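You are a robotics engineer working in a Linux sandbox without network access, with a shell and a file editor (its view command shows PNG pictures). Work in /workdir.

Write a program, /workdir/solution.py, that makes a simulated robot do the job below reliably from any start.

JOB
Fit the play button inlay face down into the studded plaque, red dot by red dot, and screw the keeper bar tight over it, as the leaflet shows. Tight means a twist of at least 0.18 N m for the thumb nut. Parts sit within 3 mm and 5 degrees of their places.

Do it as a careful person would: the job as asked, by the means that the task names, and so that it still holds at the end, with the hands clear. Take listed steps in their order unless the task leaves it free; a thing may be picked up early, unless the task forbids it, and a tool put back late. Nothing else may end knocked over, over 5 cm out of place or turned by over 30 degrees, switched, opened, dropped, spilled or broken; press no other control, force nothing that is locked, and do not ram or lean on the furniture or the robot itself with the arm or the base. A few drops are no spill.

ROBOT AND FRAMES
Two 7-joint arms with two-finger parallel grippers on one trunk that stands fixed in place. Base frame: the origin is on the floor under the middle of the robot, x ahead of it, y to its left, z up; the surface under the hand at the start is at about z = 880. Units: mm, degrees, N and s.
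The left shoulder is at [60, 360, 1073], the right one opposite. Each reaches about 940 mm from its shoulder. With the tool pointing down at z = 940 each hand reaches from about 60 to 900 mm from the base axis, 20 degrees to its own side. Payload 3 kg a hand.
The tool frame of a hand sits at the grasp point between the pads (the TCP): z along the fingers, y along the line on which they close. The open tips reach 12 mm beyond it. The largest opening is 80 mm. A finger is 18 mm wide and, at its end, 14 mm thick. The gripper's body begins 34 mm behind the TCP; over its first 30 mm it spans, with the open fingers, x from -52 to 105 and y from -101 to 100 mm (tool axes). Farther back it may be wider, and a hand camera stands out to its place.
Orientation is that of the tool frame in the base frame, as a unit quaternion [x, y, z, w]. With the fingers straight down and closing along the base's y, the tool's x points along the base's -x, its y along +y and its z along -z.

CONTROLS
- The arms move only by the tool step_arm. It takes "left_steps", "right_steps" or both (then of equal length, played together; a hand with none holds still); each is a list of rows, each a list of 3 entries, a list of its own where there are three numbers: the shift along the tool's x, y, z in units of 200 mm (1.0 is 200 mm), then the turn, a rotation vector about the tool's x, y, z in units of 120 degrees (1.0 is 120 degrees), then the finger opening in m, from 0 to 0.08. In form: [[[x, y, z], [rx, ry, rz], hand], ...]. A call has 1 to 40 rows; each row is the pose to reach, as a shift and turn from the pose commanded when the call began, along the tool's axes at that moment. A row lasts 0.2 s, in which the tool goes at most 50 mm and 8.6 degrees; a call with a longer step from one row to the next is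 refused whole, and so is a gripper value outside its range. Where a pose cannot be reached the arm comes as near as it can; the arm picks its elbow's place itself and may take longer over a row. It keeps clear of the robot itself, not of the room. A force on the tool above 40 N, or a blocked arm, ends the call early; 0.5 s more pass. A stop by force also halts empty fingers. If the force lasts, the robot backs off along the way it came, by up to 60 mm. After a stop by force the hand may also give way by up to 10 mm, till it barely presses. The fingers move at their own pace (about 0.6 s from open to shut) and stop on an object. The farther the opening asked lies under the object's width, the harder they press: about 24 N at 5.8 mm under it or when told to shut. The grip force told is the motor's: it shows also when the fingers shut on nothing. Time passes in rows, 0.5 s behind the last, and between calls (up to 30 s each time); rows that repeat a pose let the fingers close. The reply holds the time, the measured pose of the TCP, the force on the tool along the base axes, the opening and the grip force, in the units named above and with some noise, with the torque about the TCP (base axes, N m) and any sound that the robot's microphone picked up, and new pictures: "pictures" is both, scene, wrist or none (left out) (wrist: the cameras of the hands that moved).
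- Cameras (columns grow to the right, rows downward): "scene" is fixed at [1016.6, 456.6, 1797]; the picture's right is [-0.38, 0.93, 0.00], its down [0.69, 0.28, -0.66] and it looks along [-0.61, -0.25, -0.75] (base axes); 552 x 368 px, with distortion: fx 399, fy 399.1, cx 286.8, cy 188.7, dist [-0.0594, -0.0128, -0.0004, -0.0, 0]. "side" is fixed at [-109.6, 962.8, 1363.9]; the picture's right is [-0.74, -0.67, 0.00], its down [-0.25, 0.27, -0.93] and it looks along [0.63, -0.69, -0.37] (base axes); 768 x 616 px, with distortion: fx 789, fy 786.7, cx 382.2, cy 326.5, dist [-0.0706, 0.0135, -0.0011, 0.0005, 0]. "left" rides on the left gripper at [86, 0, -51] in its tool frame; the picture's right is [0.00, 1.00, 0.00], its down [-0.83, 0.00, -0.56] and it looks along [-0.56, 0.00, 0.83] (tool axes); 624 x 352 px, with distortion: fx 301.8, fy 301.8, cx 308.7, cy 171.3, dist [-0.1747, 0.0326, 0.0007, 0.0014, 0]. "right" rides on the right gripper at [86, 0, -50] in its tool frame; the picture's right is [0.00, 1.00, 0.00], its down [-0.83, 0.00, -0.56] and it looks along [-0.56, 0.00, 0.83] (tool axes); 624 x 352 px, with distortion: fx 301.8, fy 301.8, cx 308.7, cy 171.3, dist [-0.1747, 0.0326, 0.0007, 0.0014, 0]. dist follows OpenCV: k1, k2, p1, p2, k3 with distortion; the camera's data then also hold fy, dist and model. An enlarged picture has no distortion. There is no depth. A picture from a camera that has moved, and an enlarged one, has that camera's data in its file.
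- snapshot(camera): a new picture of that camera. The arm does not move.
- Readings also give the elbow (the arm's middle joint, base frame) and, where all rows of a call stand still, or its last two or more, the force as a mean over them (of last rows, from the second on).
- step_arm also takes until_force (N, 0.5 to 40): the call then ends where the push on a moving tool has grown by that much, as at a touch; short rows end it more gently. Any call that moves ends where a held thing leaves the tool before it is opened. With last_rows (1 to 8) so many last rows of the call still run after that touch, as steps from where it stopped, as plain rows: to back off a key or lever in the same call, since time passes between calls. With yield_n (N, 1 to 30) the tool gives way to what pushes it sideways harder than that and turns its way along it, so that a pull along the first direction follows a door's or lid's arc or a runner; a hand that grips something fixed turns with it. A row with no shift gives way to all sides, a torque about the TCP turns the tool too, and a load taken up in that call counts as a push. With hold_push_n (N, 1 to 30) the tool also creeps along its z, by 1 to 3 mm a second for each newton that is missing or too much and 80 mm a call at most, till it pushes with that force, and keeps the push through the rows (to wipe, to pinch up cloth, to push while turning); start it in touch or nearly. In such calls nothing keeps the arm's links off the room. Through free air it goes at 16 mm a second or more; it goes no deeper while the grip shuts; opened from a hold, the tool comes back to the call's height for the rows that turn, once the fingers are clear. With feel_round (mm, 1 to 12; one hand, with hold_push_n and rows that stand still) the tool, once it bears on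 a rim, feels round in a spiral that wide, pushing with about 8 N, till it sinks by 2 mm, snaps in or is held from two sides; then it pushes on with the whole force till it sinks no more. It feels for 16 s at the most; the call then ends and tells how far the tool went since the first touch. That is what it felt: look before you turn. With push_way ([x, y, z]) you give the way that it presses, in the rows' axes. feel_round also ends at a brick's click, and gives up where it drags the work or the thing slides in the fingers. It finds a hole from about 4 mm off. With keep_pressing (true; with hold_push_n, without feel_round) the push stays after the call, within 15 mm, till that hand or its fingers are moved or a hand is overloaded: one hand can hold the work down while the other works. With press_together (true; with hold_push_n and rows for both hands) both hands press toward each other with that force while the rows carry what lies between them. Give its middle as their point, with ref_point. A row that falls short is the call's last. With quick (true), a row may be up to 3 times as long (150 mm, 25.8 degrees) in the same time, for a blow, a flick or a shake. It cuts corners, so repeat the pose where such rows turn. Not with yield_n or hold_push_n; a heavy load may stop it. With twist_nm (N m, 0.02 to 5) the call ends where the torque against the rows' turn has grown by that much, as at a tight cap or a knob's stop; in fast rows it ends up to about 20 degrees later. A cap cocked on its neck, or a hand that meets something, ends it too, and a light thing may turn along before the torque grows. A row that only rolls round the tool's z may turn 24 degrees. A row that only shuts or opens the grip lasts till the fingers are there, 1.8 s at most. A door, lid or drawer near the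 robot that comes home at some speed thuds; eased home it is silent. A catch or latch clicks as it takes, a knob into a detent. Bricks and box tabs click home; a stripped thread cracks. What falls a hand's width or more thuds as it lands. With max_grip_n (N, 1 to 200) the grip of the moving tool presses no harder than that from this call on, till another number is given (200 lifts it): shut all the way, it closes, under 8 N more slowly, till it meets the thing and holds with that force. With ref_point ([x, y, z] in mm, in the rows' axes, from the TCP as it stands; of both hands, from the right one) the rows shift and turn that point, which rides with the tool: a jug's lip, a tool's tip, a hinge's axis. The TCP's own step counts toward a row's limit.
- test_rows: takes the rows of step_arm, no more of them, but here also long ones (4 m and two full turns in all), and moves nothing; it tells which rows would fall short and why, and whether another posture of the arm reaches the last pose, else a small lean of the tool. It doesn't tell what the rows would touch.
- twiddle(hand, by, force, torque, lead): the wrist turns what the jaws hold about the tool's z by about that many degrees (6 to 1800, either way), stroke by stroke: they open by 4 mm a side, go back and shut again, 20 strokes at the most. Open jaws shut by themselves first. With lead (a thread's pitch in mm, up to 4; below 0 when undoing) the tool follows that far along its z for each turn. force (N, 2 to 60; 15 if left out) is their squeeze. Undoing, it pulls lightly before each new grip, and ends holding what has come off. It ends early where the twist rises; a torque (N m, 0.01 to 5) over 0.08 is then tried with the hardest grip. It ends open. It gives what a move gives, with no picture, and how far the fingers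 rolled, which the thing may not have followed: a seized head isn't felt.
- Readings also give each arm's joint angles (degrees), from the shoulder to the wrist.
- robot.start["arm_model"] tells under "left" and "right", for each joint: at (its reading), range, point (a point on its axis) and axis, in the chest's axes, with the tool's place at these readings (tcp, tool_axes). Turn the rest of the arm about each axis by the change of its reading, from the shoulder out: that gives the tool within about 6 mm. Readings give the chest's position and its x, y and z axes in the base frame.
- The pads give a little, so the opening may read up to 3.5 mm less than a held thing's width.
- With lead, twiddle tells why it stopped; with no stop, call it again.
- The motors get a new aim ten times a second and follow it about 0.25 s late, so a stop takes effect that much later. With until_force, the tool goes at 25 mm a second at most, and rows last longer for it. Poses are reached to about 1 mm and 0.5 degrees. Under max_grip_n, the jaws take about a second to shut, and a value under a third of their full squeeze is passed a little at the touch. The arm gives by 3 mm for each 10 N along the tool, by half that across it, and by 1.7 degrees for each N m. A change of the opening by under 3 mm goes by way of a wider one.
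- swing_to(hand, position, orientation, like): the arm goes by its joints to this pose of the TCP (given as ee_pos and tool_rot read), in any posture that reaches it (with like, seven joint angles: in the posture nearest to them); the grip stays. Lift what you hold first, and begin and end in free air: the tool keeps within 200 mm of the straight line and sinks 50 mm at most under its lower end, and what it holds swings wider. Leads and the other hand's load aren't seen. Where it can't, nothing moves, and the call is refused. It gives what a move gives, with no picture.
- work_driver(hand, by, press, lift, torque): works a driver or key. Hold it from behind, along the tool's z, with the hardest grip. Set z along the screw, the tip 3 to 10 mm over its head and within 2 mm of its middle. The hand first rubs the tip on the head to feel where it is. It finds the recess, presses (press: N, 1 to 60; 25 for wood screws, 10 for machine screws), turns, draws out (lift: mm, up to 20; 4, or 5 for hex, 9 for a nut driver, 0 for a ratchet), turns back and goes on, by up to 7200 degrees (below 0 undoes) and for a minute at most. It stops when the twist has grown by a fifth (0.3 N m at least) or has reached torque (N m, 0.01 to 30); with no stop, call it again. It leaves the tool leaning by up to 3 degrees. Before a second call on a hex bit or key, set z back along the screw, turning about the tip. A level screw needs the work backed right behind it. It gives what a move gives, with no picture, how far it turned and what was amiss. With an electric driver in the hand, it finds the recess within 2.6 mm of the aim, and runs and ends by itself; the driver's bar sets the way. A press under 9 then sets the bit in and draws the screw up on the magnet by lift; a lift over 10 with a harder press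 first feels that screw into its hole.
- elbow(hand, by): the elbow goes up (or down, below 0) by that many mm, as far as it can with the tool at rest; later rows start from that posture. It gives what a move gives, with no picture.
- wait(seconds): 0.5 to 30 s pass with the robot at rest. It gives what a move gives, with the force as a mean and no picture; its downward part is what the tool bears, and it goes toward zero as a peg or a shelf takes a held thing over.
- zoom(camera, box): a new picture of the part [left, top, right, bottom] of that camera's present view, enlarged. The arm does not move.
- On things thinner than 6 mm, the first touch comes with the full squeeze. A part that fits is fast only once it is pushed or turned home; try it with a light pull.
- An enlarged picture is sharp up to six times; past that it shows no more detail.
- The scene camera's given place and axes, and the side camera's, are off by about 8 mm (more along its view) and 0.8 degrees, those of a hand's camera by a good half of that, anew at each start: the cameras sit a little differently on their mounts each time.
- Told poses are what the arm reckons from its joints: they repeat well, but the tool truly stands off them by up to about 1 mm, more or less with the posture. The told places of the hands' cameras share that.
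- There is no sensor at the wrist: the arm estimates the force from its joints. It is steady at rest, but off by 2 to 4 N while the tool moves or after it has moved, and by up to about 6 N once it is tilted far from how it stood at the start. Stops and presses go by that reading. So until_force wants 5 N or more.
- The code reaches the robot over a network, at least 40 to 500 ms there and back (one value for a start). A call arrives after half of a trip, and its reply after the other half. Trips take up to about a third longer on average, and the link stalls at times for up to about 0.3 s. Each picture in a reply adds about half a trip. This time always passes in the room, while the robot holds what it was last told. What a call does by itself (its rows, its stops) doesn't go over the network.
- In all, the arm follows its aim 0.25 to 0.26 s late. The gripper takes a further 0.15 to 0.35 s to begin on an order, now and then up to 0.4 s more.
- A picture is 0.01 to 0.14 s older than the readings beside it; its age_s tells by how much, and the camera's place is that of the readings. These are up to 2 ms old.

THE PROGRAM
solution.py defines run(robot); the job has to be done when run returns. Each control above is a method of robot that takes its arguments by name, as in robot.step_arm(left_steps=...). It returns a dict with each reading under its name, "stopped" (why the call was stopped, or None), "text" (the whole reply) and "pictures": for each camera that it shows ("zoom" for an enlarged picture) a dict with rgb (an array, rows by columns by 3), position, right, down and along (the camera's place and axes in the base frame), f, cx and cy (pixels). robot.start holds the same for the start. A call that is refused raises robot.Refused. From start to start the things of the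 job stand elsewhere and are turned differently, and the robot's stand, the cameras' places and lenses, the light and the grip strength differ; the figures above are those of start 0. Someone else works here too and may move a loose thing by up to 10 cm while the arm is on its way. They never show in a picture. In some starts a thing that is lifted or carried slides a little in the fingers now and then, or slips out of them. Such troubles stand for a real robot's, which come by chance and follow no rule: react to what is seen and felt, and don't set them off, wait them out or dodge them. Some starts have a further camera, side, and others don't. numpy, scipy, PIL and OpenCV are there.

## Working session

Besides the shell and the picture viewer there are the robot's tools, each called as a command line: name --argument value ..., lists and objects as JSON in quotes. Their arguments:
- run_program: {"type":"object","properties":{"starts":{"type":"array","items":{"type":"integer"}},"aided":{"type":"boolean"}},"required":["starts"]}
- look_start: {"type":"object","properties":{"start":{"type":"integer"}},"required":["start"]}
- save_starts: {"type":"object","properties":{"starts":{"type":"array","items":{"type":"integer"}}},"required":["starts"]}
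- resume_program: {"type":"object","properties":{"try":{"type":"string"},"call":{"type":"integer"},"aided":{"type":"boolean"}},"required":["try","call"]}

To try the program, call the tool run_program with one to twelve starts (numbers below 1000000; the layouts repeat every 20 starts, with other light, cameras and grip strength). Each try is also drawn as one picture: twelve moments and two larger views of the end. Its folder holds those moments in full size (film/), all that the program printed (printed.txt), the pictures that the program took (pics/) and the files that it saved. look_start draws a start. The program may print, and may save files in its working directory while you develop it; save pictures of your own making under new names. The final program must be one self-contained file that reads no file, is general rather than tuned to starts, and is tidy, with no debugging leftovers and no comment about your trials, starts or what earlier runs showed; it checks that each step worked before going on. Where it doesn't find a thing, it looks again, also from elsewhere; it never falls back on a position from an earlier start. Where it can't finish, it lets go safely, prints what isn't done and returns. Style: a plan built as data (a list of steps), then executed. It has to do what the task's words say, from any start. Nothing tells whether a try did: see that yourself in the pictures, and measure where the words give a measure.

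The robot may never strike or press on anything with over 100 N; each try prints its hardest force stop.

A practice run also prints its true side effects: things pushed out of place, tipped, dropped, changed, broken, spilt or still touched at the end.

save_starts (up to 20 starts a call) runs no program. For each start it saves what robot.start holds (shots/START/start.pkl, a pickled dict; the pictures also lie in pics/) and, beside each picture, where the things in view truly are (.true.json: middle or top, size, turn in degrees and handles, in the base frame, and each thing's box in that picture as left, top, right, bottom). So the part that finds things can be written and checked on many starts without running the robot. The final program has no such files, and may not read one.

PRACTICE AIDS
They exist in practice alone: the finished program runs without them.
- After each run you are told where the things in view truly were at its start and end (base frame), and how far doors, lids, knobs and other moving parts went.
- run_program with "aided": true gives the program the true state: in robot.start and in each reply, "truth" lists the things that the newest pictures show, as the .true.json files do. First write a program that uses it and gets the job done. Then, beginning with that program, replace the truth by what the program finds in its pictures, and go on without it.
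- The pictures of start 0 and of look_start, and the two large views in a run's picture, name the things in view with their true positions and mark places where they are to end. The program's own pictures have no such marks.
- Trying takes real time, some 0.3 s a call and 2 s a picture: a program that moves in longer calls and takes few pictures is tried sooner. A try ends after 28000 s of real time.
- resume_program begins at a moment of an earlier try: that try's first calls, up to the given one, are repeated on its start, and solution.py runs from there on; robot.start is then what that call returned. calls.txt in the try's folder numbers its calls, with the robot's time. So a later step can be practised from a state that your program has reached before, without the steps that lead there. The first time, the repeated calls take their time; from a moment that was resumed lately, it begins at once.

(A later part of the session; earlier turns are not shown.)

run_program --starts '[300,301,302,303,304,306,309,310,313,315,316,318]'

```text
start 300: the program ran to its end; ended at 472 s after 303 calls; force stops 0; side effects: none; picture: runs/040_start300/film.png
truly, at the start (base frame, mm): play button inlay middle [555.0, 195.0, 908.0], turned -90.0 degrees; keeper bar middle [568.0, -96.0, 899.0], turned 179.0 degrees; thumb nut middle [555.0, -236.0, 901.0], turned 50.0 degrees; thumb nut middle [462.0, -227.0, 901.0], turned -152.0 degrees; studded plaque middle [555.0, 20.0, 918.0], turned -90.0 degrees; button kit board middle [555.0, 20.0, 892.0], turned -90.0 degrees; mixing cup middle [725.0, 115.0, 908.0], turned -90.0 degrees; paint pyramid middle [626.0, -430.0, 903.0], turned -91.0 degrees; painted plaque middle [689.0, -473.0, 936.0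], turned -90.0 degrees; resin mould middle [740.0, 275.0, 888.0], turned -90.0 degrees
truly, at the end (base frame, mm): play button inlay middle [579.0, 19.0, 910.0], turned -91.0 degrees; keeper bar middle [579.0, 19.0, 920.0], turned -91.0 degrees; thumb nut middle [579.0, -37.0, 931.0], turned -145.0 degrees; thumb nut middle [581.0, 77.0, 931.0], turned -140.0 degrees; play button leaflet middle [563.0, 560.0, 1013.0], turned -85.0 degrees; paint pyramid middle [626.0, -430.0, 903.0], turned -91.0 degrees; painted plaque middle [689.0, -473.0, 936.0], turned -90.0 degrees; paint pyramid middle [643.0, -535.0, 903.0], turned -79.0 degrees; paint pyramid middle [748.0, -420.0, 903.0], turned -52.0 degrees; lid middle [735.0, 585.0, 936.0], turned -90.0 degrees
truly, parts that move: glue gun switch slides from 0 (shut) to 8 (open) mm: 0 at the start, 0 to 0 on the way, 0 at the end; glue gun trigger slides from 0 (shut) to 10 (open) mm: -0 at the start, -0 to -0 on the way, -0 at the end
done: find the plaque
done: measure it with the right camera
done: measure it with the left camera
done: fit the inlay into the pocket
done: lay the keeper bar over the studs
done: put a nut on the right stud
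done: run the right nut down
done: put a nut on the left stud
the nut bears 0.22 N m
done: tighten the left nut
the nut bears 0.32 N m
done: tighten the right nut
the nut bears 0.37 N m
done: go over the left nut again
the nut bears 0.34 N m
done: go over the right nut again
the inlay sits 1.2 mm and 0.6 degrees from its place
the keeper bar sits 1.4 mm and 0.9 degrees from its place
the thumb nut sits 0.3 mm and 0.5 degrees from its place
the thumb nut sits 0.9 mm and 0.1 degrees from its place
done: check the work

start 301: the program ran to its end; ended at 637 s after 385 calls; force stops 0; side effects: none; picture: runs/040_start301/film.png
truly, at the start (base frame, mm): play button inlay middle [505.0, 195.0, 908.0], turned -90.0 degrees; keeper bar middle [379.0, -141.0, 890.0], turned 89.0 degrees; thumb nut middle [625.0, -231.0, 890.0], turned 174.0 degrees; thumb nut middle [498.0, -167.0, 901.0], turned -173.0 degrees; glue gun switch middle [843.0, 165.0, 1001.0], slid to 0.0 (shut 0.0, open 8.0); lid middle [850.0, 285.0, 1008.0], turned -80.0 degrees; mixing cup middle [675.0, 115.0, 908.0], turned -90.0 degrees; hot glue gun middle [824.0, 165.0, 949.0], turned 180.0 degrees; glue gun trigger middle [829.0, 165.0, 935.0], slid to -0.0 (shut 0.0, open 10.0); resin mould middle [690.0, 275.0, 888.0], turned -90.0 degrees; resin bottle middle [850.0, 285.0, 946.0], turned -80.0 degrees; studded plaque middle [505.0, 20.0, 918.0], turned -90.0 degrees; button kit board middle [505.0, 20.0, 892.0], turned -90.0 degrees; paint pyramid middle [576.0, -430.0, 903.0], turned -91.0 degrees; painted plaque middle [639.0, -473.0, 936.0], turned -90.0 degrees; curing start key middle [920.0, 405.0, 969.0], slid to -0.0 (shut 0.0, open 2.0)
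truly, at the end (base frame, mm): play button inlay middle [530.0, 20.0, 910.0], turned -91.0 degrees; keeper bar middle [529.0, 19.0, 920.0], turned 89.0 degrees; thumb nut middle [531.0, 77.0, 931.0], turned 114.0 degrees; thumb nut middle [529.0, -37.0, 931.0], turned -9.0 degrees; play button leaflet middle [529.0, 585.0, 1013.0], turned -86.0 degrees; painted plaque middle [639.0, -473.0, 936.0], turned -90.0 degrees; paint pyramid middle [576.0, -430.0, 903.0], turned -91.0 degrees; paint pyramid middle [593.0, -535.0, 903.0], turned -79.0 degrees; paint pyramid middle [698.0, -420.0, 903.0], turned -52.0 degrees; lid middle [685.0, 585.0, 936.0], turned -90.0 degrees; resin mould middle [690.0, 275.0, 888.0], turned -90.0 degrees; paint pyramid middle [717.0, -534.0, 903.0], turned -82.0 degrees; glitter jar middle [685.0, 585.0, 909.0], turned -90.0 degrees
truly, parts that move: glue gun switch slides from 0 (shut) to 8 (open) mm: 0 at the start, 0 to 0 on the way, 0 at the end; glue gun trigger slides from 0 (shut) to 10 (open) mm: -0 at the start, -0 to -0 on the way, -0 at the end; curing start key slides from 0 (shut) to 2 (open) mm: -0 at the start, -0 to -0 on the way, -0 at the end; curing drawer slides from 0 (shut) to 118 (open) mm: 0 at the start, 0 to 0 on the way, 0 at the end
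done: find the plaque
done: measure it with the right camera
done: measure it with the left camera
done: fit the inlay into the pocket
done: lay the keeper bar over the studs
done: put a nut on the right stud
done: run the right nut down
done: put a nut on the left stud
the nut bears 0.30 N m
done: tighten the left nut
the nut bears 0.35 N m
done: tighten the right nut
the nut bears 0.42 N m
done: go over the left nut again
the nut bears 0.38 N m
done: go over the right nut again
the inlay sits 0.2 mm and 0.6 degrees from its place
the keeper bar sits 1.6 mm and 0.9 degrees from its place
the thumb nut sits 0.5 mm and 0.4 degrees from its place
the thumb nut sits 1.3 mm and 0.7 degrees from its place
done: check the work

start 302: the program ran to its end; ended at 559 s after 349 calls; force stops 0; side effects: none; picture: runs/040_start302/film.png
truly, at the start (base frame, mm): play button inlay middle [555.0, 145.0, 908.0], turned -90.0 degrees; keeper bar middle [644.0, -226.0, 899.0], turned 164.0 degrees; thumb nut middle [473.0, -238.0, 901.0], turned 30.0 degrees; thumb nut middle [490.0, -326.0, 886.0], turned 78.0 degrees; paint pyramid middle [626.0, -480.0, 903.0], turned -91.0 degrees; studded plaque middle [555.0, -30.0, 918.0], turned -90.0 degrees; button kit board middle [555.0, -30.0, 892.0], turned -90.0 degrees; painted plaque middle [689.0, -523.0, 936.0], turned -90.0 degrees; paint pyramid middle [643.0, -585.0, 903.0], turned -79.0 degrees; paint pyramid middle [747.0, -470.0, 903.0], turned -52.0 degrees
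truly, at the end (base frame, mm): play button inlay middle [580.0, -30.0, 910.0], turned -91.0 degrees; keeper bar middle [579.0, -30.0, 920.0], turned -91.0 degrees; thumb nut middle [579.0, -88.0, 931.0], turned -166.0 degrees; thumb nut middle [581.0, 26.0, 931.0], turned 103.0 degrees; play button leaflet middle [559.0, 480.0, 1013.0], turned -95.0 degrees; paint pyramid middle [626.0, -480.0, 903.0], turned -91.0 degrees; painted plaque middle [689.0, -523.0, 936.0], turned -90.0 degrees; lid middle [735.0, 535.0, 936.0], turned -90.0 degrees; paint pyramid middle [643.0, -585.0, 903.0], turned -79.0 degrees; paint pyramid middle [747.0, -470.0, 903.0], turned -52.0 degrees
truly, parts that move: glue gun switch slides from 0 (shut) to 8 (open) mm: 0 at the start, 0 to 0 on the way, 0 at the end; glue gun trigger slides from 0 (shut) to 10 (open) mm: -0 at the start, -0 to -0 on the way, -0 at the end
done: find the plaque
done: measure it with the right camera
done: measure it with the left camera
done: fit the inlay into the pocket
done: lay the keeper bar over the studs
done: put a nut on the right stud
done: run the right nut down
done: put a nut on the left stud
the nut bears 0.21 N m
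done: tighten the left nut
the nut bears 0.45 N m
done: tighten the right nut
the nut bears 0.31 N m
done: go over the left nut again
the nut bears 0.28 N m
done: go over the right nut again
the inlay sits 1.0 mm and 0.9 degrees from its place
the keeper bar sits 1.3 mm and 0.8 degrees from its place
the thumb nut sits 1.1 mm and 0.5 degrees from its place
the thumb nut sits 1.2 mm and 0.4 degrees from its place
done: check the work

start 303: the program ran to its end; ended at 616 s after 314 calls; force stops 0; side effects: none; picture: runs/040_start303/film.png
truly, at the start (base frame, mm): play button inlay middle [505.0, 95.0, 908.0], turned -90.0 degrees; keeper bar middle [552.0, -216.0, 899.0], turned -17.0 degrees; thumb nut middle [402.0, -274.0, 901.0], turned 118.0 degrees; thumb nut middle [524.0, -354.0, 886.0], turned -40.0 degrees; studded plaque middle [505.0, -80.0, 918.0], turned -90.0 degrees; button kit board middle [505.0, -80.0, 892.0], turned -90.0 degrees; mixing cup middle [675.0, 15.0, 908.0], turned -90.0 degrees; glue gun switch middle [843.0, 65.0, 1001.0], slid to 0.0 (shut 0.0, open 8.0); resin mould middle [690.0, 175.0, 888.0], turned -90.0 degrees; paint pyramid middle [576.0, -530.0, 903.0], turned -91.0 degrees; hot glue gun middle [824.0, 65.0, 949.0], turned 180.0 degrees
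truly, at the end (base frame, mm): play button inlay middle [529.0, -81.0, 910.0], turned -91.0 degrees; keeper bar middle [529.0, -80.0, 920.0], turned 89.0 degrees; thumb nut middle [531.0, -23.0, 931.0], turned 136.0 degrees; thumb nut middle [529.0, -137.0, 931.0], turned 137.0 degrees; play button leaflet middle [506.0, 417.0, 1013.0], turned -90.0 degrees; lid middle [685.0, 485.0, 936.0], turned -90.0 degrees; paint pyramid middle [576.0, -530.0, 903.0], turned -91.0 degrees; painted plaque middle [639.0, -573.0, 936.0], turned -90.0 degrees; glitter jar middle [685.0, 485.0, 909.0], turned -90.0 degrees; paint pyramid middle [698.0, -520.0, 903.0], turned -52.0 degrees; paint pyramid middle [593.0, -635.0, 903.0], turned -79.0 degrees; resin scale tare button middle [679.0, 575.0, 899.0], slid to -0.0 (shut 0.0, open 2.0)
truly, parts that move: glue gun switch slides from 0 (shut) to 8 (open) mm: 0 at the start, 0 to 0 on the way, 0 at the end; resin scale tare button slides from 0 (shut) to 2 (open) mm: -0 at the start, -0 to -0 on the way, -0 at the end; glue gun trigger slides from 0 (shut) to 10 (open) mm: -0 at the start, -0 to -0 on the way, -0 at the end
done: find the plaque
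done: measure it with the right camera
done: measure it with the left camera
done: fit the inlay into the pocket
done: lay the keeper bar over the studs
done: put a nut on the right stud
done: run the right nut down
the thumb nut is no longer where it was; trying again
done: put a nut on the left stud
the nut bears 0.21 N m
done: tighten the left nut
the nut bears 0.36 N m
done: tighten the right nut
the nut bears 0.31 N m
done: go over the left nut again
the nut bears 0.35 N m
done: go over the right nut again
the inlay sits 1.1 mm and 0.6 degrees from its place
the keeper bar sits 1.4 mm and 0.8 degrees from its place
the thumb nut sits 0.4 mm and 0.1 degrees from its place
the thumb nut sits 0.9 mm and 0.5 degrees from its place
done: check the work

start 304: the program ran to its end; ended at 476 s after 232 calls; force stops 0; side effects: pb nut0 on the floor; picture: runs/040_start304/film.png
truly, at the start (base frame, mm): play button inlay middle [555.0, 195.0, 908.0], turned -90.0 degrees; keeper bar middle [639.0, -191.0, 899.0], turned -116.0 degrees; thumb nut middle [435.0, -130.0, 890.0], turned -30.0 degrees; thumb nut middle [625.0, 125.0, 901.0], turned 59.0 degrees; play button leaflet middle [541.0, 552.0, 1013.0], turned -92.0 degrees; paint pyramid middle [626.0, -430.0, 903.0], turned -91.0 degrees; resin mould middle [740.0, 275.0, 888.0], turned -90.0 degrees; lid middle [900.0, 285.0, 1008.0], turned -80.0 degrees; painted plaque middle [689.0, -473.0, 936.0], turned -90.0 degrees; paint pyramid middle [748.0, -420.0, 903.0], turned -52.0 degrees; studded plaque middle [555.0, 20.0, 918.0], turned -90.0 degrees; mixing cup middle [725.0, 115.0, 908.0], turned -90.0 degrees; glue gun switch middle [893.0, 165.0, 1001.0], slid to 0.0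 (shut 0.0, open 8.0); cork mat middle [800.0, -75.0, 882.0], turned -88.0 degrees; button kit board middle [555.0, 20.0, 892.0], turned -90.0 degrees; lid middle [735.0, 585.0, 936.0], turned -90.0 degrees
truly, at the end (base frame, mm): play button inlay middle [581.0, 20.0, 910.0], turned -90.0 degrees; keeper bar middle [581.0, 20.0, 920.0], turned -90.0 degrees; thumb nut middle [845.0, -285.0, 12.0], turned -25.0 degrees; thumb nut middle [580.0, -37.0, 933.0], turned 177.0 degrees; play button leaflet middle [541.0, 552.0, 1013.0], turned -92.0 degrees; paint pyramid middle [626.0, -430.0, 903.0], turned -91.0 degrees; painted plaque middle [689.0, -473.0, 936.0], turned -90.0 degrees; paint pyramid middle [643.0, -535.0, 903.0], turned -79.0 degrees; paint pyramid middle [748.0, -420.0, 903.0], turned -52.0 degrees; lid middle [735.0, 585.0, 936.0], turned -90.0 degrees
truly, parts that move: glue gun switch slides from 0 (shut) to 8 (open) mm: 0 at the start, 0 to 0 on the way, 0 at the end; glue gun trigger slides from 0 (shut) to 10 (open) mm: -0 at the start, -0 to -0 on the way, -0 at the end
done: find the plaque
done: measure it with the right camera
done: measure it with the left camera
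done: fit the inlay into the pocket
the keeper bar is no longer where it was; trying again
done: lay the keeper bar over the studs
the thumb nut left the fingers; trying again
the thumb nut left the fingers; trying again
done: put a nut on the right stud
done: run the right nut down
Stopped: the thumb nut is not to be seen. Not done: put a nut on the left stud; tighten the left nut; tighten the right nut; go over the left nut again; go over the right nut again; check the work

start 306: the program ran to its end; ended at 476 s after 299 calls; force stops 0; side effects: none; picture: runs/040_start306/film.png
truly, at the start (base frame, mm): play button inlay middle [655.0, 195.0, 908.0], turned -90.0 degrees; keeper bar middle [655.0, -115.0, 899.0], turned 0.0 degrees; thumb nut middle [758.0, -257.0, 886.0], turned 5.0 degrees; thumb nut middle [570.0, -180.0, 901.0], turned -55.0 degrees; studded plaque middle [655.0, 20.0, 918.0], turned -90.0 degrees; button kit board middle [655.0, 20.0, 892.0], turned -90.0 degrees; mixing cup middle [825.0, 115.0, 908.0], turned -90.0 degrees; paint pyramid middle [726.0, -430.0, 903.0], turned -91.0 degrees; painted plaque middle [789.0, -473.0, 936.0], turned -90.0 degrees; resin mould middle [840.0, 275.0, 888.0], turned -90.0 degrees; glue gun switch middle [993.0, 165.0, 1001.0], slid to 0.0 (shut 0.0, open 8.0); paint pyramid middle [743.0, -535.0, 903.0], turned -79.0 degrees; paint pyramid middle [847.0, -420.0, 903.0], turned -52.0 degrees; hot glue gun middle [974.0, 165.0, 949.0], turned 180.0 degrees; lid middle [1000.0, 285.0, 1008.0], turned -80.0 degrees; glue gun trigger middle [979.0, 165.0, 935.0], slid to -0.0 (shut 0.0, open 10.0)
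truly, at the end (base frame, mm): play button inlay middle [680.0, 19.0, 910.0], turned -91.0 degrees; keeper bar middle [679.0, 19.0, 920.0], turned 89.0 degrees; thumb nut middle [679.0, -37.0, 931.0], turned -176.0 degrees; thumb nut middle [681.0, 77.0, 931.0], turned -42.0 degrees; play button leaflet middle [648.0, 512.0, 1013.0], turned -87.0 degrees; paint pyramid middle [726.0, -430.0, 903.0], turned -91.0 degrees; painted plaque middle [789.0, -473.0, 936.0], turned -90.0 degrees
truly, parts that move: glue gun switch slides from 0 (shut) to 8 (open) mm: 0 at the start, 0 to 0 on the way, 0 at the end; glue gun trigger slides from 0 (shut) to 10 (open) mm: -0 at the start, -0 to -0 on the way, -0 at the end
done: find the plaque
done: measure it with the right camera
done: measure it with the left camera
done: fit the inlay into the pocket
done: lay the keeper bar over the studs
done: put a nut on the right stud
done: run the right nut down
done: put a nut on the left stud
the nut bears 0.33 N m
done: tighten the left nut
the nut bears 0.30 N m
done: tighten the right nut
the nut bears 0.30 N m
done: go over the left nut again
the nut bears 0.26 N m
done: go over the right nut again
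the inlay sits 0.6 mm and 0.5 degrees from its place
the keeper bar sits 1.4 mm and 0.8 degrees from its place
the thumb nut sits 0.4 mm and 0.4 degrees from its place
the thumb nut sits 0.6 mm and 0.0 degrees from its place
done: check the work

start 309: the program ran to its end; ended at 549 s after 334 calls; force stops 0; side effects: none; picture: runs/040_start309/film.png
truly, at the start (base frame, mm): play button inlay middle [505.0, 245.0, 908.0], turned -90.0 degrees; keeper bar middle [505.0, -65.0, 899.0], turned 0.0 degrees; thumb nut middle [496.0, -200.0, 892.0], turned 22.0 degrees; thumb nut middle [428.0, 185.0, 901.0], turned -60.0 degrees; studded plaque middle [505.0, 70.0, 918.0], turned -90.0 degrees; button kit board middle [505.0, 70.0, 892.0], turned -90.0 degrees; lid middle [850.0, 335.0, 1008.0], turned -80.0 degrees; glue gun switch middle [843.0, 215.0, 1001.0], slid to 0.0 (shut 0.0, open 8.0); resin mould middle [690.0, 325.0, 888.0], turned -90.0 degrees; paint pyramid middle [576.0, -380.0, 903.0], turned -91.0 degrees; cork mat middle [750.0, -25.0, 882.0], turned -88.0 degrees; mixing cup middle [675.0, 165.0, 908.0], turned -90.0 degrees; resin bottle middle [850.0, 335.0, 946.0], turned -80.0 degrees; hot glue gun middle [824.0, 215.0, 949.0], turned 180.0 degrees; glue gun trigger middle [829.0, 215.0, 935.0], slid to -0.0 (shut 0.0, open 10.0); painted plaque middle [639.0, -423.0, 936.0], turned -90.0 degrees
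truly, at the end (base frame, mm): play button inlay middle [530.0, 68.0, 910.0], turned -91.0 degrees; keeper bar middle [529.0, 68.0, 920.0], turned 89.0 degrees; thumb nut middle [531.0, 126.0, 931.0], turned -133.0 degrees; thumb nut middle [529.0, 12.0, 931.0], turned -46.0 degrees; painted plaque middle [639.0, -423.0, 936.0], turned -90.0 degrees; play button leaflet middle [497.0, 610.0, 1013.0], turned -89.0 degrees; paint pyramid middle [576.0, -380.0, 903.0], turned -91.0 degrees; paint pyramid middle [593.0, -485.0, 903.0], turned -79.0 degrees; paint pyramid middle [698.0, -370.0, 903.0], turned -52.0 degrees; resin mould middle [690.0, 325.0, 888.0], turned -90.0 degrees; paint pyramid middle [717.0, -484.0, 903.0], turned -82.0 degrees; lid middle [685.0, 635.0, 936.0], turned -90.0 degrees; lid middle [850.0, 335.0, 1008.0], turned -80.0 degrees
truly, parts that move: glue gun switch slides from 0 (shut) to 8 (open) mm: 0 at the start, 0 to 0 on the way, 0 at the end; glue gun trigger slides from 0 (shut) to 10 (open) mm: -0 at the start, -0 to -0 on the way, -0 at the end
done: find the plaque
done: measure it with the right camera
done: measure it with the left camera
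done: fit the inlay into the pocket
the keeper bar is no longer where it was; trying again
done: lay the keeper bar over the studs
done: put a nut on the right stud
done: run the right nut down
done: put a nut on the left stud
the nut bears 0.22 N m
done: tighten the left nut
the nut bears 0.46 N m
done: tighten the right nut
the nut bears 0.31 N m
done: go over the left nut again
the nut bears 0.44 N m
done: go over the right nut again
the inlay sits 1.3 mm and 1.3 degrees from its place
the keeper bar sits 1.4 mm and 0.7 degrees from its place
the thumb nut sits 0.1 mm and 0.0 degrees from its place
the thumb nut sits 1.6 mm and 0.7 degrees from its place
done: check the work

start 310: the program ran to its end; ended at 604 s after 370 calls; force stops 0; side effects: none; picture: runs/040_start310/film.png
truly, at the start (base frame, mm): play button inlay middle [455.0, 245.0, 908.0], turned -90.0 degrees; keeper bar middle [354.0, -112.0, 899.0], turned -98.0 degrees; thumb nut middle [580.0, 48.0, 887.0], turned 56.0 degrees; thumb nut middle [468.0, -151.0, 901.0], turned 137.0 degrees; painted plaque middle [589.0, -423.0, 936.0], turned -90.0 degrees; paint pyramid middle [648.0, -370.0, 903.0], turned -52.0 degrees; paint pyramid middle [526.0, -380.0, 903.0], turned -91.0 degrees; paint pyramid middle [543.0, -485.0, 903.0], turned -79.0 degrees; paint pyramid middle [667.0, -484.0, 903.0], turned -82.0 degrees; mixing cup middle [625.0, 165.0, 908.0], turned -90.0 degrees; studded plaque middle [455.0, 70.0, 918.0], turned -90.0 degrees; resin mould middle [640.0, 325.0, 888.0], turned -90.0 degrees; cork mat middle [700.0, -25.0, 882.0], turned -89.0 degrees; button kit board middle [455.0, 70.0, 892.0], turned -90.0 degrees; glue gun switch middle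 [793.0, 215.0, 1001.0], slid to 0.0 (shut 0.0, open 8.0); lid middle [800.0, 335.0, 1008.0], turned -80.0 degrees
truly, at the end (base frame, mm): play button inlay middle [481.0, 69.0, 910.0], turned -91.0 degrees; keeper bar middle [481.0, 69.0, 920.0], turned -91.0 degrees; thumb nut middle [482.0, 126.0, 931.0], turned -16.0 degrees; thumb nut middle [481.0, 12.0, 931.0], turned -74.0 degrees; painted plaque middle [589.0, -423.0, 936.0], turned -90.0 degrees; paint pyramid middle [526.0, -380.0, 903.0], turned -91.0 degrees; paint pyramid middle [543.0, -485.0, 903.0], turned -79.0 degrees; play button leaflet middle [450.0, 622.0, 1013.0], turned -94.0 degrees; paint pyramid middle [648.0, -370.0, 903.0], turned -52.0 degrees; paint pyramid middle [667.0, -484.0, 903.0], turned -82.0 degrees; lid middle [800.0, 335.0, 1008.0], turned -80.0 degrees; resin mould middle [640.0, 325.0, 888.0], turned -90.0 degrees; lid middle [635.0, 635.0, 936.0], turned -90.0 degrees; glue gun switch middle [793.0, 215.0, 1001.0], slid to 0.0 (shut 0.0, open 8.0); mixing cup middle [625.0, 165.0, 908.0], turned -90.0 degrees; glitter jar middle [635.0, 635.0, 909.0], turned -90.0 degrees
truly, parts that move: glue gun switch slides from 0 (shut) to 8 (open) mm: 0 at the start, 0 to 0 on the way, 0 at the end; glue gun trigger slides from 0 (shut) to 10 (open) mm: -0 at the start, -0 to -0 on the way, -0 at the end
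done: find the plaque
done: measure it with the right camera
done: measure it with the left camera
done: fit the inlay into the pocket
done: lay the keeper bar over the studs
done: put a nut on the right stud
done: run the right nut down
done: put a nut on the left stud
the nut bears 0.24 N m
done: tighten the left nut
the nut bears 0.41 N m
done: tighten the right nut
the nut bears 0.23 N m
done: go over the left nut again
the nut bears 0.35 N m
done: go over the right nut again
the inlay sits 0.5 mm and 0.5 degrees from its place
the keeper bar sits 1.4 mm and 0.8 degrees from its place
the thumb nut sits 0.5 mm and 0.5 degrees from its place
the thumb nut sits 1.0 mm and 0.2 degrees from its place
done: check the work

start 313: the program ran to its end; ended at 529 s after 329 calls; force stops 0; side effects: none; picture: runs/040_start313/film.png
truly, at the start (base frame, mm): play button inlay middle [505.0, 145.0, 908.0], turned -90.0 degrees; keeper bar middle [505.0, -165.0, 899.0], turned 0.0 degrees; thumb nut middle [416.0, -261.0, 901.0], turned -45.0 degrees; thumb nut middle [571.0, -309.0, 886.0], turned -23.0 degrees; mixing cup middle [675.0, 65.0, 908.0], turned -90.0 degrees; studded plaque middle [505.0, -30.0, 918.0], turned -90.0 degrees; button kit board middle [505.0, -30.0, 892.0], turned -90.0 degrees; resin mould middle [690.0, 225.0, 888.0], turned -90.0 degrees; glue gun switch middle [843.0, 115.0, 1001.0], slid to 0.0 (shut 0.0, open 8.0); lid middle [850.0, 235.0, 1008.0], turned -80.0 degrees; hot glue gun middle [824.0, 115.0, 949.0], turned 180.0 degrees; glue gun trigger middle [829.0, 115.0, 935.0], slid to -0.0 (shut 0.0, open 10.0); resin bottle middle [850.0, 235.0, 946.0], turned -80.0 degrees; paint pyramid middle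 [576.0, -480.0, 903.0], turned -91.0 degrees; cork mat middle [750.0, -125.0, 882.0], turned -88.0 degrees; painted plaque middle [639.0, -523.0, 936.0], turned -90.0 degrees
truly, at the end (base frame, mm): play button inlay middle [530.0, -30.0, 910.0], turned -91.0 degrees; keeper bar middle [529.0, -30.0, 920.0], turned 89.0 degrees; thumb nut middle [531.0, 27.0, 931.0], turned -40.0 degrees; thumb nut middle [529.0, -87.0, 931.0], turned 161.0 degrees; play button leaflet middle [501.0, 502.0, 1013.0], turned -92.0 degrees; painted plaque middle [639.0, -523.0, 936.0], turned -90.0 degrees; paint pyramid middle [576.0, -480.0, 903.0], turned -91.0 degrees; lid middle [685.0, 535.0, 936.0], turned -90.0 degrees; paint pyramid middle [593.0, -585.0, 903.0], turned -79.0 degrees; paint pyramid middle [698.0, -470.0, 903.0], turned -52.0 degrees; glitter jar middle [685.0, 535.0, 909.0], turned -90.0 degrees
truly, parts that move: glue gun switch slides from 0 (shut) to 8 (open) mm: 0 at the start, 0 to 0 on the way, 0 at the end; glue gun trigger slides from 0 (shut) to 10 (open) mm: -0 at the start, -0 to -0 on the way, -0 at the end
done: find the plaque
done: measure it with the right camera
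done: measure it with the left camera
done: fit the inlay into the pocket
the keeper bar left the fingers; trying again
done: lay the keeper bar over the studs
done: put a nut on the right stud
done: run the right nut down
done: put a nut on the left stud
the nut bears 0.33 N m
done: tighten the left nut
the nut bears 0.54 N m
done: tighten the right nut
the nut bears 0.43 N m
done: go over the left nut again
the nut bears 0.48 N m
done: go over the right nut again
the inlay sits 0.7 mm and 0.7 degrees from its place
the keeper bar sits 1.5 mm and 0.8 degrees from its place
the thumb nut sits 0.4 mm and 0.4 degrees from its place
the thumb nut sits 0.7 mm and 0.2 degrees from its place
done: check the work

start 315: the program ran to its end; ended at 600 s after 324 calls; force stops 0; side effects: none; picture: runs/040_start315/film.png
truly, at the start (base frame, mm): play button inlay middle [605.0, 245.0, 908.0], turned -90.0 degrees; keeper bar middle [553.0, -119.0, 899.0], turned -115.0 degrees; thumb nut middle [595.0, 174.0, 901.0], turned 96.0 degrees; thumb nut middle [660.0, -43.0, 901.0], turned 157.0 degrees; play button leaflet middle [609.0, 607.0, 1013.0], turned -91.0 degrees; resin mould middle [790.0, 325.0, 888.0], turned -90.0 degrees; paint pyramid middle [676.0, -380.0, 903.0], turned -91.0 degrees; mixing cup middle [775.0, 165.0, 908.0], turned -90.0 degrees; painted plaque middle [739.0, -423.0, 936.0], turned -90.0 degrees; studded plaque middle [605.0, 70.0, 918.0], turned -90.0 degrees; button kit board middle [605.0, 70.0, 892.0], turned -90.0 degrees; paint pyramid middle [798.0, -370.0, 903.0], turned -52.0 degrees; lid middle [950.0, 335.0, 1008.0], turned -80.0 degrees; glue gun switch middle [943.0, 215.0, 1001.0], slid to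 0.0 (shut 0.0, open 8.0); lid middle [785.0, 635.0, 936.0], turned -90.0 degrees; paint pyramid middle [693.0, -485.0, 903.0], turned -79.0 degrees
truly, at the end (base frame, mm): play button inlay middle [629.0, 69.0, 910.0], turned -91.0 degrees; keeper bar middle [628.0, 70.0, 920.0], turned -91.0 degrees; thumb nut middle [630.0, 126.0, 931.0], turned -58.0 degrees; thumb nut middle [628.0, 12.0, 931.0], turned 162.0 degrees; play button leaflet middle [609.0, 607.0, 1013.0], turned -91.0 degrees; paint pyramid middle [676.0, -380.0, 903.0], turned -91.0 degrees; painted plaque middle [739.0, -423.0, 936.0], turned -90.0 degrees; paint pyramid middle [693.0, -485.0, 903.0], turned -79.0 degrees
truly, parts that move: glue gun switch slides from 0 (shut) to 8 (open) mm: 0 at the start, 0 to 0 on the way, 0 at the end; glue gun trigger slides from 0 (shut) to 10 (open) mm: -0 at the start, -0 to -0 on the way, -0 at the end
done: find the plaque
done: measure it with the right camera
done: measure it with the left camera
done: fit the inlay into the pocket
done: lay the keeper bar over the studs
done: put a nut on the right stud
done: run the right nut down
done: put a nut on the left stud
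the nut bears 0.26 N m
done: tighten the left nut
the nut bears 0.34 N m
done: tighten the right nut
the nut bears 0.29 N m
done: go over the left nut again
the nut bears 0.24 N m
done: go over the right nut again
the inlay sits 1.0 mm and 1.0 degrees from its place
the keeper bar sits 1.5 mm and 0.8 degrees from its place
the thumb nut sits 0.1 mm and 0.0 degrees from its place
the thumb nut sits 1.2 mm and 0.3 degrees from its place
done: check the work

start 316: the program ran to its end; ended at 593 s after 330 calls; force stops 0; side effects: none; picture: runs/040_start316/film.png
truly, at the start (base frame, mm): play button inlay middle [605.0, 95.0, 908.0], turned -90.0 degrees; keeper bar middle [637.0, -274.0, 899.0], turned -170.0 degrees; thumb nut middle [503.0, -305.0, 901.0], turned -136.0 degrees; thumb nut middle [624.0, -350.0, 890.0], turned 140.0 degrees; studded plaque middle [605.0, -80.0, 918.0], turned -90.0 degrees; button kit board middle [605.0, -80.0, 892.0], turned -90.0 degrees; paint pyramid middle [676.0, -530.0, 903.0], turned -91.0 degrees
truly, at the end (base frame, mm): play button inlay middle [630.0, -80.0, 910.0], turned -91.0 degrees; keeper bar middle [629.0, -81.0, 920.0], turned -91.0 degrees; thumb nut middle [629.0, -137.0, 931.0], turned 44.0 degrees; thumb nut middle [631.0, -23.0, 931.0], turned 166.0 degrees; play button leaflet middle [620.0, 441.0, 1013.0], turned -86.0 degrees; paint pyramid middle [676.0, -530.0, 903.0], turned -91.0 degrees; painted plaque middle [739.0, -573.0, 936.0], turned -90.0 degrees; lid middle [785.0, 485.0, 936.0], turned -90.0 degrees
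truly, parts that move: glue gun switch slides from 0 (shut) to 8 (open) mm: 0 at the start, 0 to 0 on the way, 0 at the end; glue gun trigger slides from 0 (shut) to 10 (open) mm: -0 at the start, -0 to -0 on the way, -0 at the end
done: find the plaque
done: measure it with the right camera
done: measure it with the left camera
done: fit the inlay into the pocket
done: lay the keeper bar over the studs
done: put a nut on the right stud
done: run the right nut down
done: put a nut on the left stud
the nut bears 0.22 N m
done: tighten the left nut
the nut bears 0.52 N m
done: tighten the right nut
the nut bears 0.29 N m
done: go over the left nut again
the nut bears 0.42 N m
done: go over the right nut again
the inlay sits 1.1 mm and 1.1 degrees from its place
the keeper bar sits 1.3 mm and 1.0 degrees from its place
the thumb nut sits 0.4 mm and 0.2 degrees from its place
the thumb nut sits 0.5 mm and 0.0 degrees from its place
done: check the work

start 318: the program ran to its end; ended at 536 s after 294 calls; force stops 0; side effects: none; picture: runs/040_start318/film.png
truly, at the start (base frame, mm): play button inlay middle [555.0, 245.0, 908.0], turned -90.0 degrees; keeper bar middle [643.0, -88.0, 899.0], turned 56.0 degrees; thumb nut middle [461.0, -215.0, 886.0], turned -156.0 degrees; thumb nut middle [454.0, -118.0, 901.0], turned -85.0 degrees; painted plaque middle [689.0, -423.0, 936.0], turned -90.0 degrees; paint pyramid middle [626.0, -380.0, 903.0], turned -91.0 degrees; paint pyramid middle [748.0, -370.0, 903.0], turned -52.0 degrees; paint pyramid middle [643.0, -485.0, 903.0], turned -79.0 degrees; paint pyramid middle [767.0, -484.0, 903.0], turned -82.0 degrees; studded plaque middle [555.0, 70.0, 918.0], turned -90.0 degrees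; button kit board middle [555.0, 70.0, 892.0], turned -90.0 degrees; mixing cup middle [725.0, 165.0, 908.0], turned -90.0 degrees; cork mat middle [800.0, -25.0, 882.0], turned -89.0 degrees; resin mould middle [740.0, 325.0, 888.0], turned -90.0 degrees
truly, at the end (base frame, mm): play button inlay middle [580.0, 69.0, 910.0], turned -91.0 degrees; keeper bar middle [579.0, 70.0, 920.0], turned 89.0 degrees; thumb nut middle [581.0, 127.0, 931.0], turned -139.0 degrees; thumb nut middle [579.0, 13.0, 931.0], turned 65.0 degrees; play button leaflet middle [561.0, 599.0, 1013.0], turned -85.0 degrees; painted plaque middle [689.0, -423.0, 936.0], turned -90.0 degrees; paint pyramid middle [626.0, -380.0, 903.0], turned -91.0 degrees; paint pyramid middle [643.0, -485.0, 903.0], turned -79.0 degrees; paint pyramid middle [748.0, -370.0, 903.0], turned -52.0 degrees
truly, parts that move: glue gun switch slides from 0 (shut) to 8 (open) mm: 0 at the start, 0 to 0 on the way, 0 at the end; glue gun trigger slides from 0 (shut) to 10 (open) mm: -0 at the start, -0 to -0 on the way, -0 at the end
done: find the plaque
done: measure it with the right camera
done: measure it with the left camera
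done: fit the inlay into the pocket
done: lay the keeper bar over the studs
done: put a nut on the right stud
done: run the right nut down
done: put a nut on the left stud
the nut bears 0.23 N m
done: tighten the left nut
the nut bears 0.45 N m
done: tighten the right nut
the nut bears 0.32 N m
done: go over the left nut again
the nut bears 0.28 N m
done: go over the right nut again
the inlay sits 1.0 mm and 1.1 degrees from its place
the keeper bar sits 1.4 mm and 0.8 degrees from its place
the thumb nut sits 0.6 mm and 0.1 degrees from its place
the thumb nut sits 1.2 mm and 0.3 degrees from its place
done: check the work
```

```bash
cd /workdir; cmp solution.py cand_040.py && echo same; ls runs | tail -20; ls runs/040_start304; cat runs/040_start304/printed.txt
```

```text
same
037_start265
038_start264
038_start265
038_start266
038_start267
039_start244
039_start249
039_start255
040_start300
040_start301
040_start302
040_start303
040_start304
040_start306
040_start309
040_start310
040_start313
040_start315
040_start316
040_start318
calls.txt
film
film.png
pics
printed.txt
solution.py
done: find the plaque
done: measure it with the right camera
done: measure it with the left camera
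done: fit the inlay into the pocket
the keeper bar is no longer where it was; trying again
done: lay the keeper bar over the studs
the thumb nut left the fingers; trying again
the thumb nut left the fingers; trying again
done: put a nut on the right stud
done: run the right nut down
Stopped: the thumb nut is not to be seen. Not done: put a nut on the left stud; tighten the left nut; tighten the right nut; go over the left nut again; go over the right nut again; check the work
```

View /workdir/runs/040_start304/film.png

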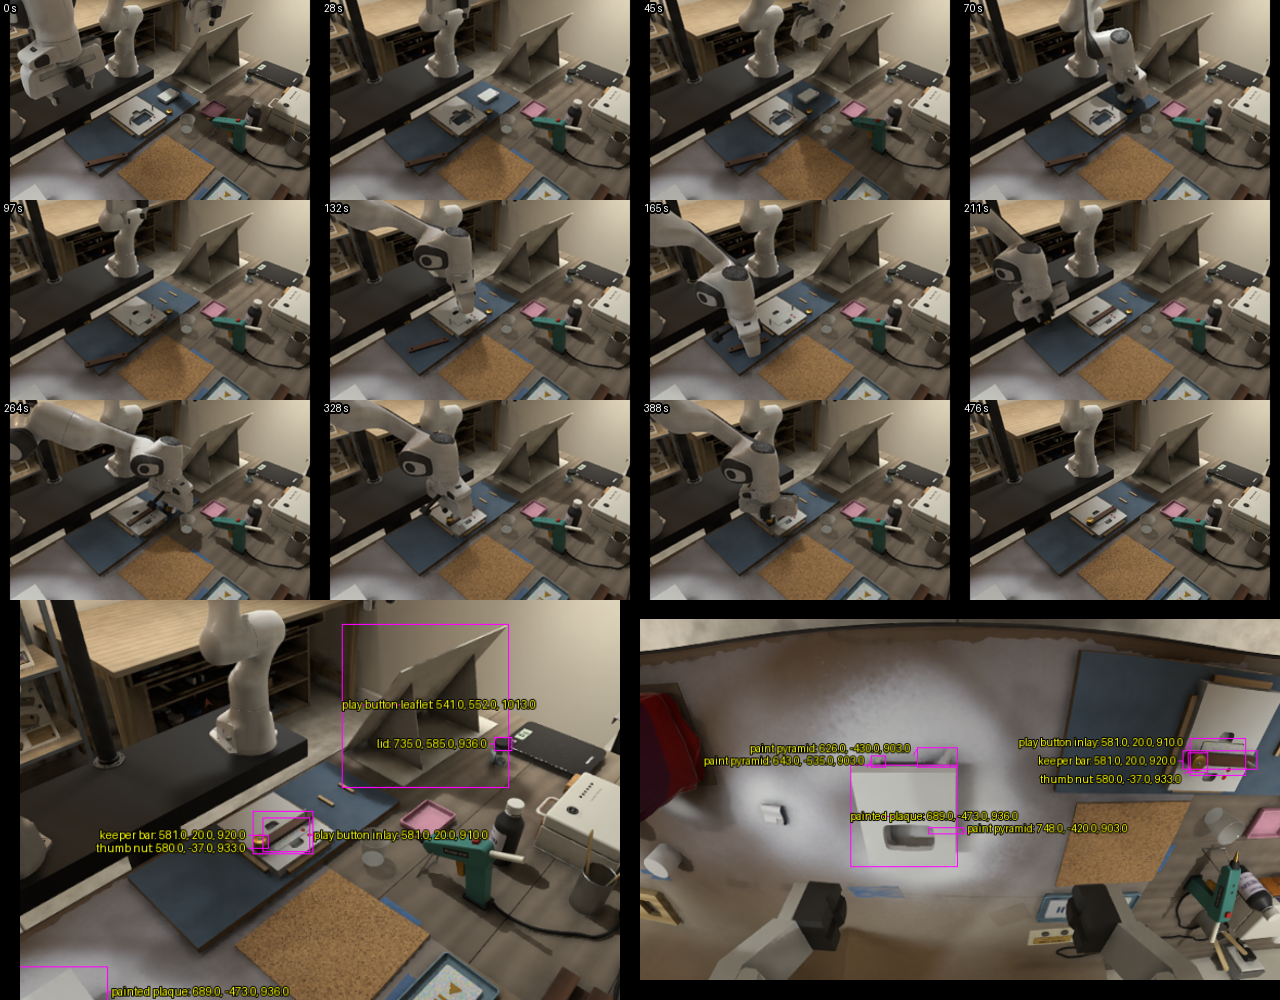

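```bash
cd /workdir; wc -l runs/040_start304/calls.txt; cut -c1-260 runs/040_start304/calls.txt | sed -n 1,400p | awk 'NR>60' | head -150; ls runs/040_start304/pics | tr '\n' ' '
```

```text
232 runs/040_start304/calls.txt
61 132.3 s zoom
62 133.1 s zoom
63 136.9 s step_arm
64 137.4 s snapshot
65 145.3 s step_arm
66 147.1 s step_arm
67 147.6 s zoom
68 150.3 s step_arm
69 150.8 s zoom
70 156.9 s step_arm
71 160.1 s step_arm
72 160.6 s zoom
73 162.3 s step_arm
74 164.7 s step_arm
75 165.2 s zoom
76 167.6 s step_arm
77 169.2 s step_arm
78 170.7 s step_arm
79 171.2 s zoom
80 174.8 s step_arm
81 175.3 s zoom
82 176.2 s zoom
83 178.1 s step_arm
84 179.5 s step_arm
85 185.1 s step_arm
86 186.7 s step_arm
87 190.3 s step_arm
88 191.6 s step_arm
89 193.0 s step_arm
90 193.5 s zoom
91 194.2 s zoom
92 198.8 s step_arm
93 199.3 s snapshot
94 202.1 s step_arm
95 202.6 s zoom
96 204.5 s step_arm
97 205.0 s zoom
98 207.8 s step_arm
99 211.0 s step_arm
100 211.5 s zoom
101 213.3 s step_arm
102 216.5 s step_arm
103 217.0 s zoom
104 219.1 s step_arm
105 220.7 s step_arm
106 222.5 s step_arm
107 224.1 s step_arm
108 227.7 s step_arm
109 228.9 s step_arm
110 231.0 s step_arm
111 231.5 s zoom
112 232.2 s zoom
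113 235.1 s step_arm
114 235.6 s snapshot
115 241.2 s step_arm
116 243.0 s step_arm
117 243.4 s zoom
118 245.5 s step_arm
119 246.0 s zoom
120 250.2 s step_arm
121 253.2 s step_arm
122 253.8 s zoom
123 255.6 s step_arm
124 257.0 s step_arm
125 259.4 s step_arm
126 260.0 s zoom
127 262.3 s step_arm
128 263.9 s step_arm
129 265.5 s step_arm
130 265.9 s zoom
131 269.0 s step_arm
132 270.9 s step_arm
133 274.4 s step_arm
134 275.6 s step_arm
135 277.1 s step_arm
136 277.6 s zoom
137 278.4 s zoom
138 282.8 s step_arm
139 283.3 s snapshot
140 286.1 s step_arm
141 286.6 s zoom
142 288.8 s step_arm
143 289.3 s zoom
144 294.0 s step_arm
145 296.3 s step_arm
146 296.8 s zoom
147 298.7 s step_arm
148 300.1 s step_arm
149 302.5 s step_arm
150 302.9 s zoom
151 304.9 s step_arm
152 306.6 s step_arm
153 307.9 s step_arm
154 308.5 s zoom
155 311.3 s step_arm
156 311.8 s zoom
157 312.7 s zoom
158 314.5 s step_arm
159 315.9 s step_arm
160 319.4 s step_arm
161 321.4 s step_arm
162 325.0 s step_arm
163 326.4 s step_arm
164 327.8 s step_arm
165 328.2 s zoom
166 329.0 s zoom
167 330.9 s step_arm
168 331.4 s zoom
169 332.1 s zoom
170 336.8 s step_arm
171 338.1 s step_arm
172 340.1 s step_arm
173 342.3 s step_arm
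174 345.5 s step_arm
175 347.1 s step_arm
176 350.3 s step_arm
177 352.7 s step_arm
178 355.9 s step_arm
179 357.5 s step_arm
180 360.7 s step_arm
181 363.2 s step_arm
182 367.1 s step_arm
183 368.7 s step_arm
184 371.9 s step_arm
185 373.9 s step_arm
186 377.5 s step_arm
187 379.0 s step_arm
188 382.2 s step_arm
189 384.7 s step_arm
190 387.9 s step_arm
191 389.6 s step_arm
192 392.8 s step_arm
193 395.3 s step_arm
194 398.9 s step_arm
195 400.7 s step_arm
196 403.9 s step_arm
197 406.1 s step_arm
198 408.3 s step_arm
199 409.7 s step_arm
200 412.0 s step_arm
201 416.4 s step_arm
202 416.9 s zoom
203 417.7 s zoom
204 422.1 s step_arm
205 422.6 s snapshot
206 424.1 s step_arm
207 424.5 s snapshot
208 426.7 s step_arm
209 429.3 s step_arm
210 432.1 s step_arm
000_left.json 000_left.png 000_right.json 000_right.png 000_scene.json 000_scene.png 000_side.json 000_side.png 003_right.json 003_right.png 006_zoom.json 006_zoom.png 008_zoom.json 008_zoom.png 011_zoom.json 011_zoom.png 018_zoom.json 018_zoom.png 021_zoom.json 021_zoom.png 023_zoom.json 023_zoom.png 027_left.json 027_left.png 030_zoom.json 030_zoom.png 032_zoom.json 032_zoom.png 036_zoom.json 036_zoom.png 040_zoom.json 040_zoom.png 045_zoom.json 045_zoom.png 048_zoom.json 048_zoom.png 049_zoom.json 049_zoom.png 058_zoom.json 058_zoom.png 059_zoom.json 059_zoom.png 066_right.json 066_right.png 070_zoom.json 070_zoom.png 072_zoom.json 072_zoom.png 076_zoom.json 076_zoom.png 080_zoom.json 080_zoom.png 081_zoom.json 081_zoom.png 083_right.json 083_right.png 087_zoom.json 087_zoom.png 089_zoom.json 089_zoom.png 093_zoom.json 093_zoom.png 096_zoom.json 096_zoom.png 101_zoom.json 101_zoom.png 104_zoom.json 104_zoom.png 105_zoom.json 105_zoom.png 114_zoom.json 114_zoom.png 115_zoom.json 115_zoom.png 118_right.json 118_right.png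 120_zoom.json 120_zoom.png 122_zoom.json 122_zoom.png 126_zoom.json 126_zoom.png 129_zoom.json 129_zoom.png 138_zoom.json 138_zoom.png 139_zoom.json 139_zoom.png 142_right.json 142_right.png 145_zoom.json 145_zoom.png 147_zoom.json 147_zoom.png 151_zoom.json 151_zoom.png 155_zoom.json 155_zoom.png 160_zoom.json 160_zoom.png 166_zoom.json 166_zoom.png 167_zoom.json 167_zoom.png 170_right.json 170_right.png 172_zoom.json 172_zoom.png 174_zoom.json 174_zoom.png 178_zoom.json 178_zoom.png 182_zoom.json 182_zoom.png 186_zoom.json 186_zoom.png 189_zoom.json 189_zoom.png 190_zoom.json 190_zoom.png 199_zoom.json 199_zoom.png 200_zoom.json 200_zoom.png 202_zoom.json 202_zoom.png 203_zoom.json 203_zoom.png 240_zoom.json 240_zoom.png 241_zoom.json 241_zoom.png 243_right.json 243_right.png 245_right.json 245_right.png 251_left.json 251_left.png 256_right.json 256_right.png 258_right.json 258_right.png 264_left.json 264_left.png 269_right.json 269_right.png 
```

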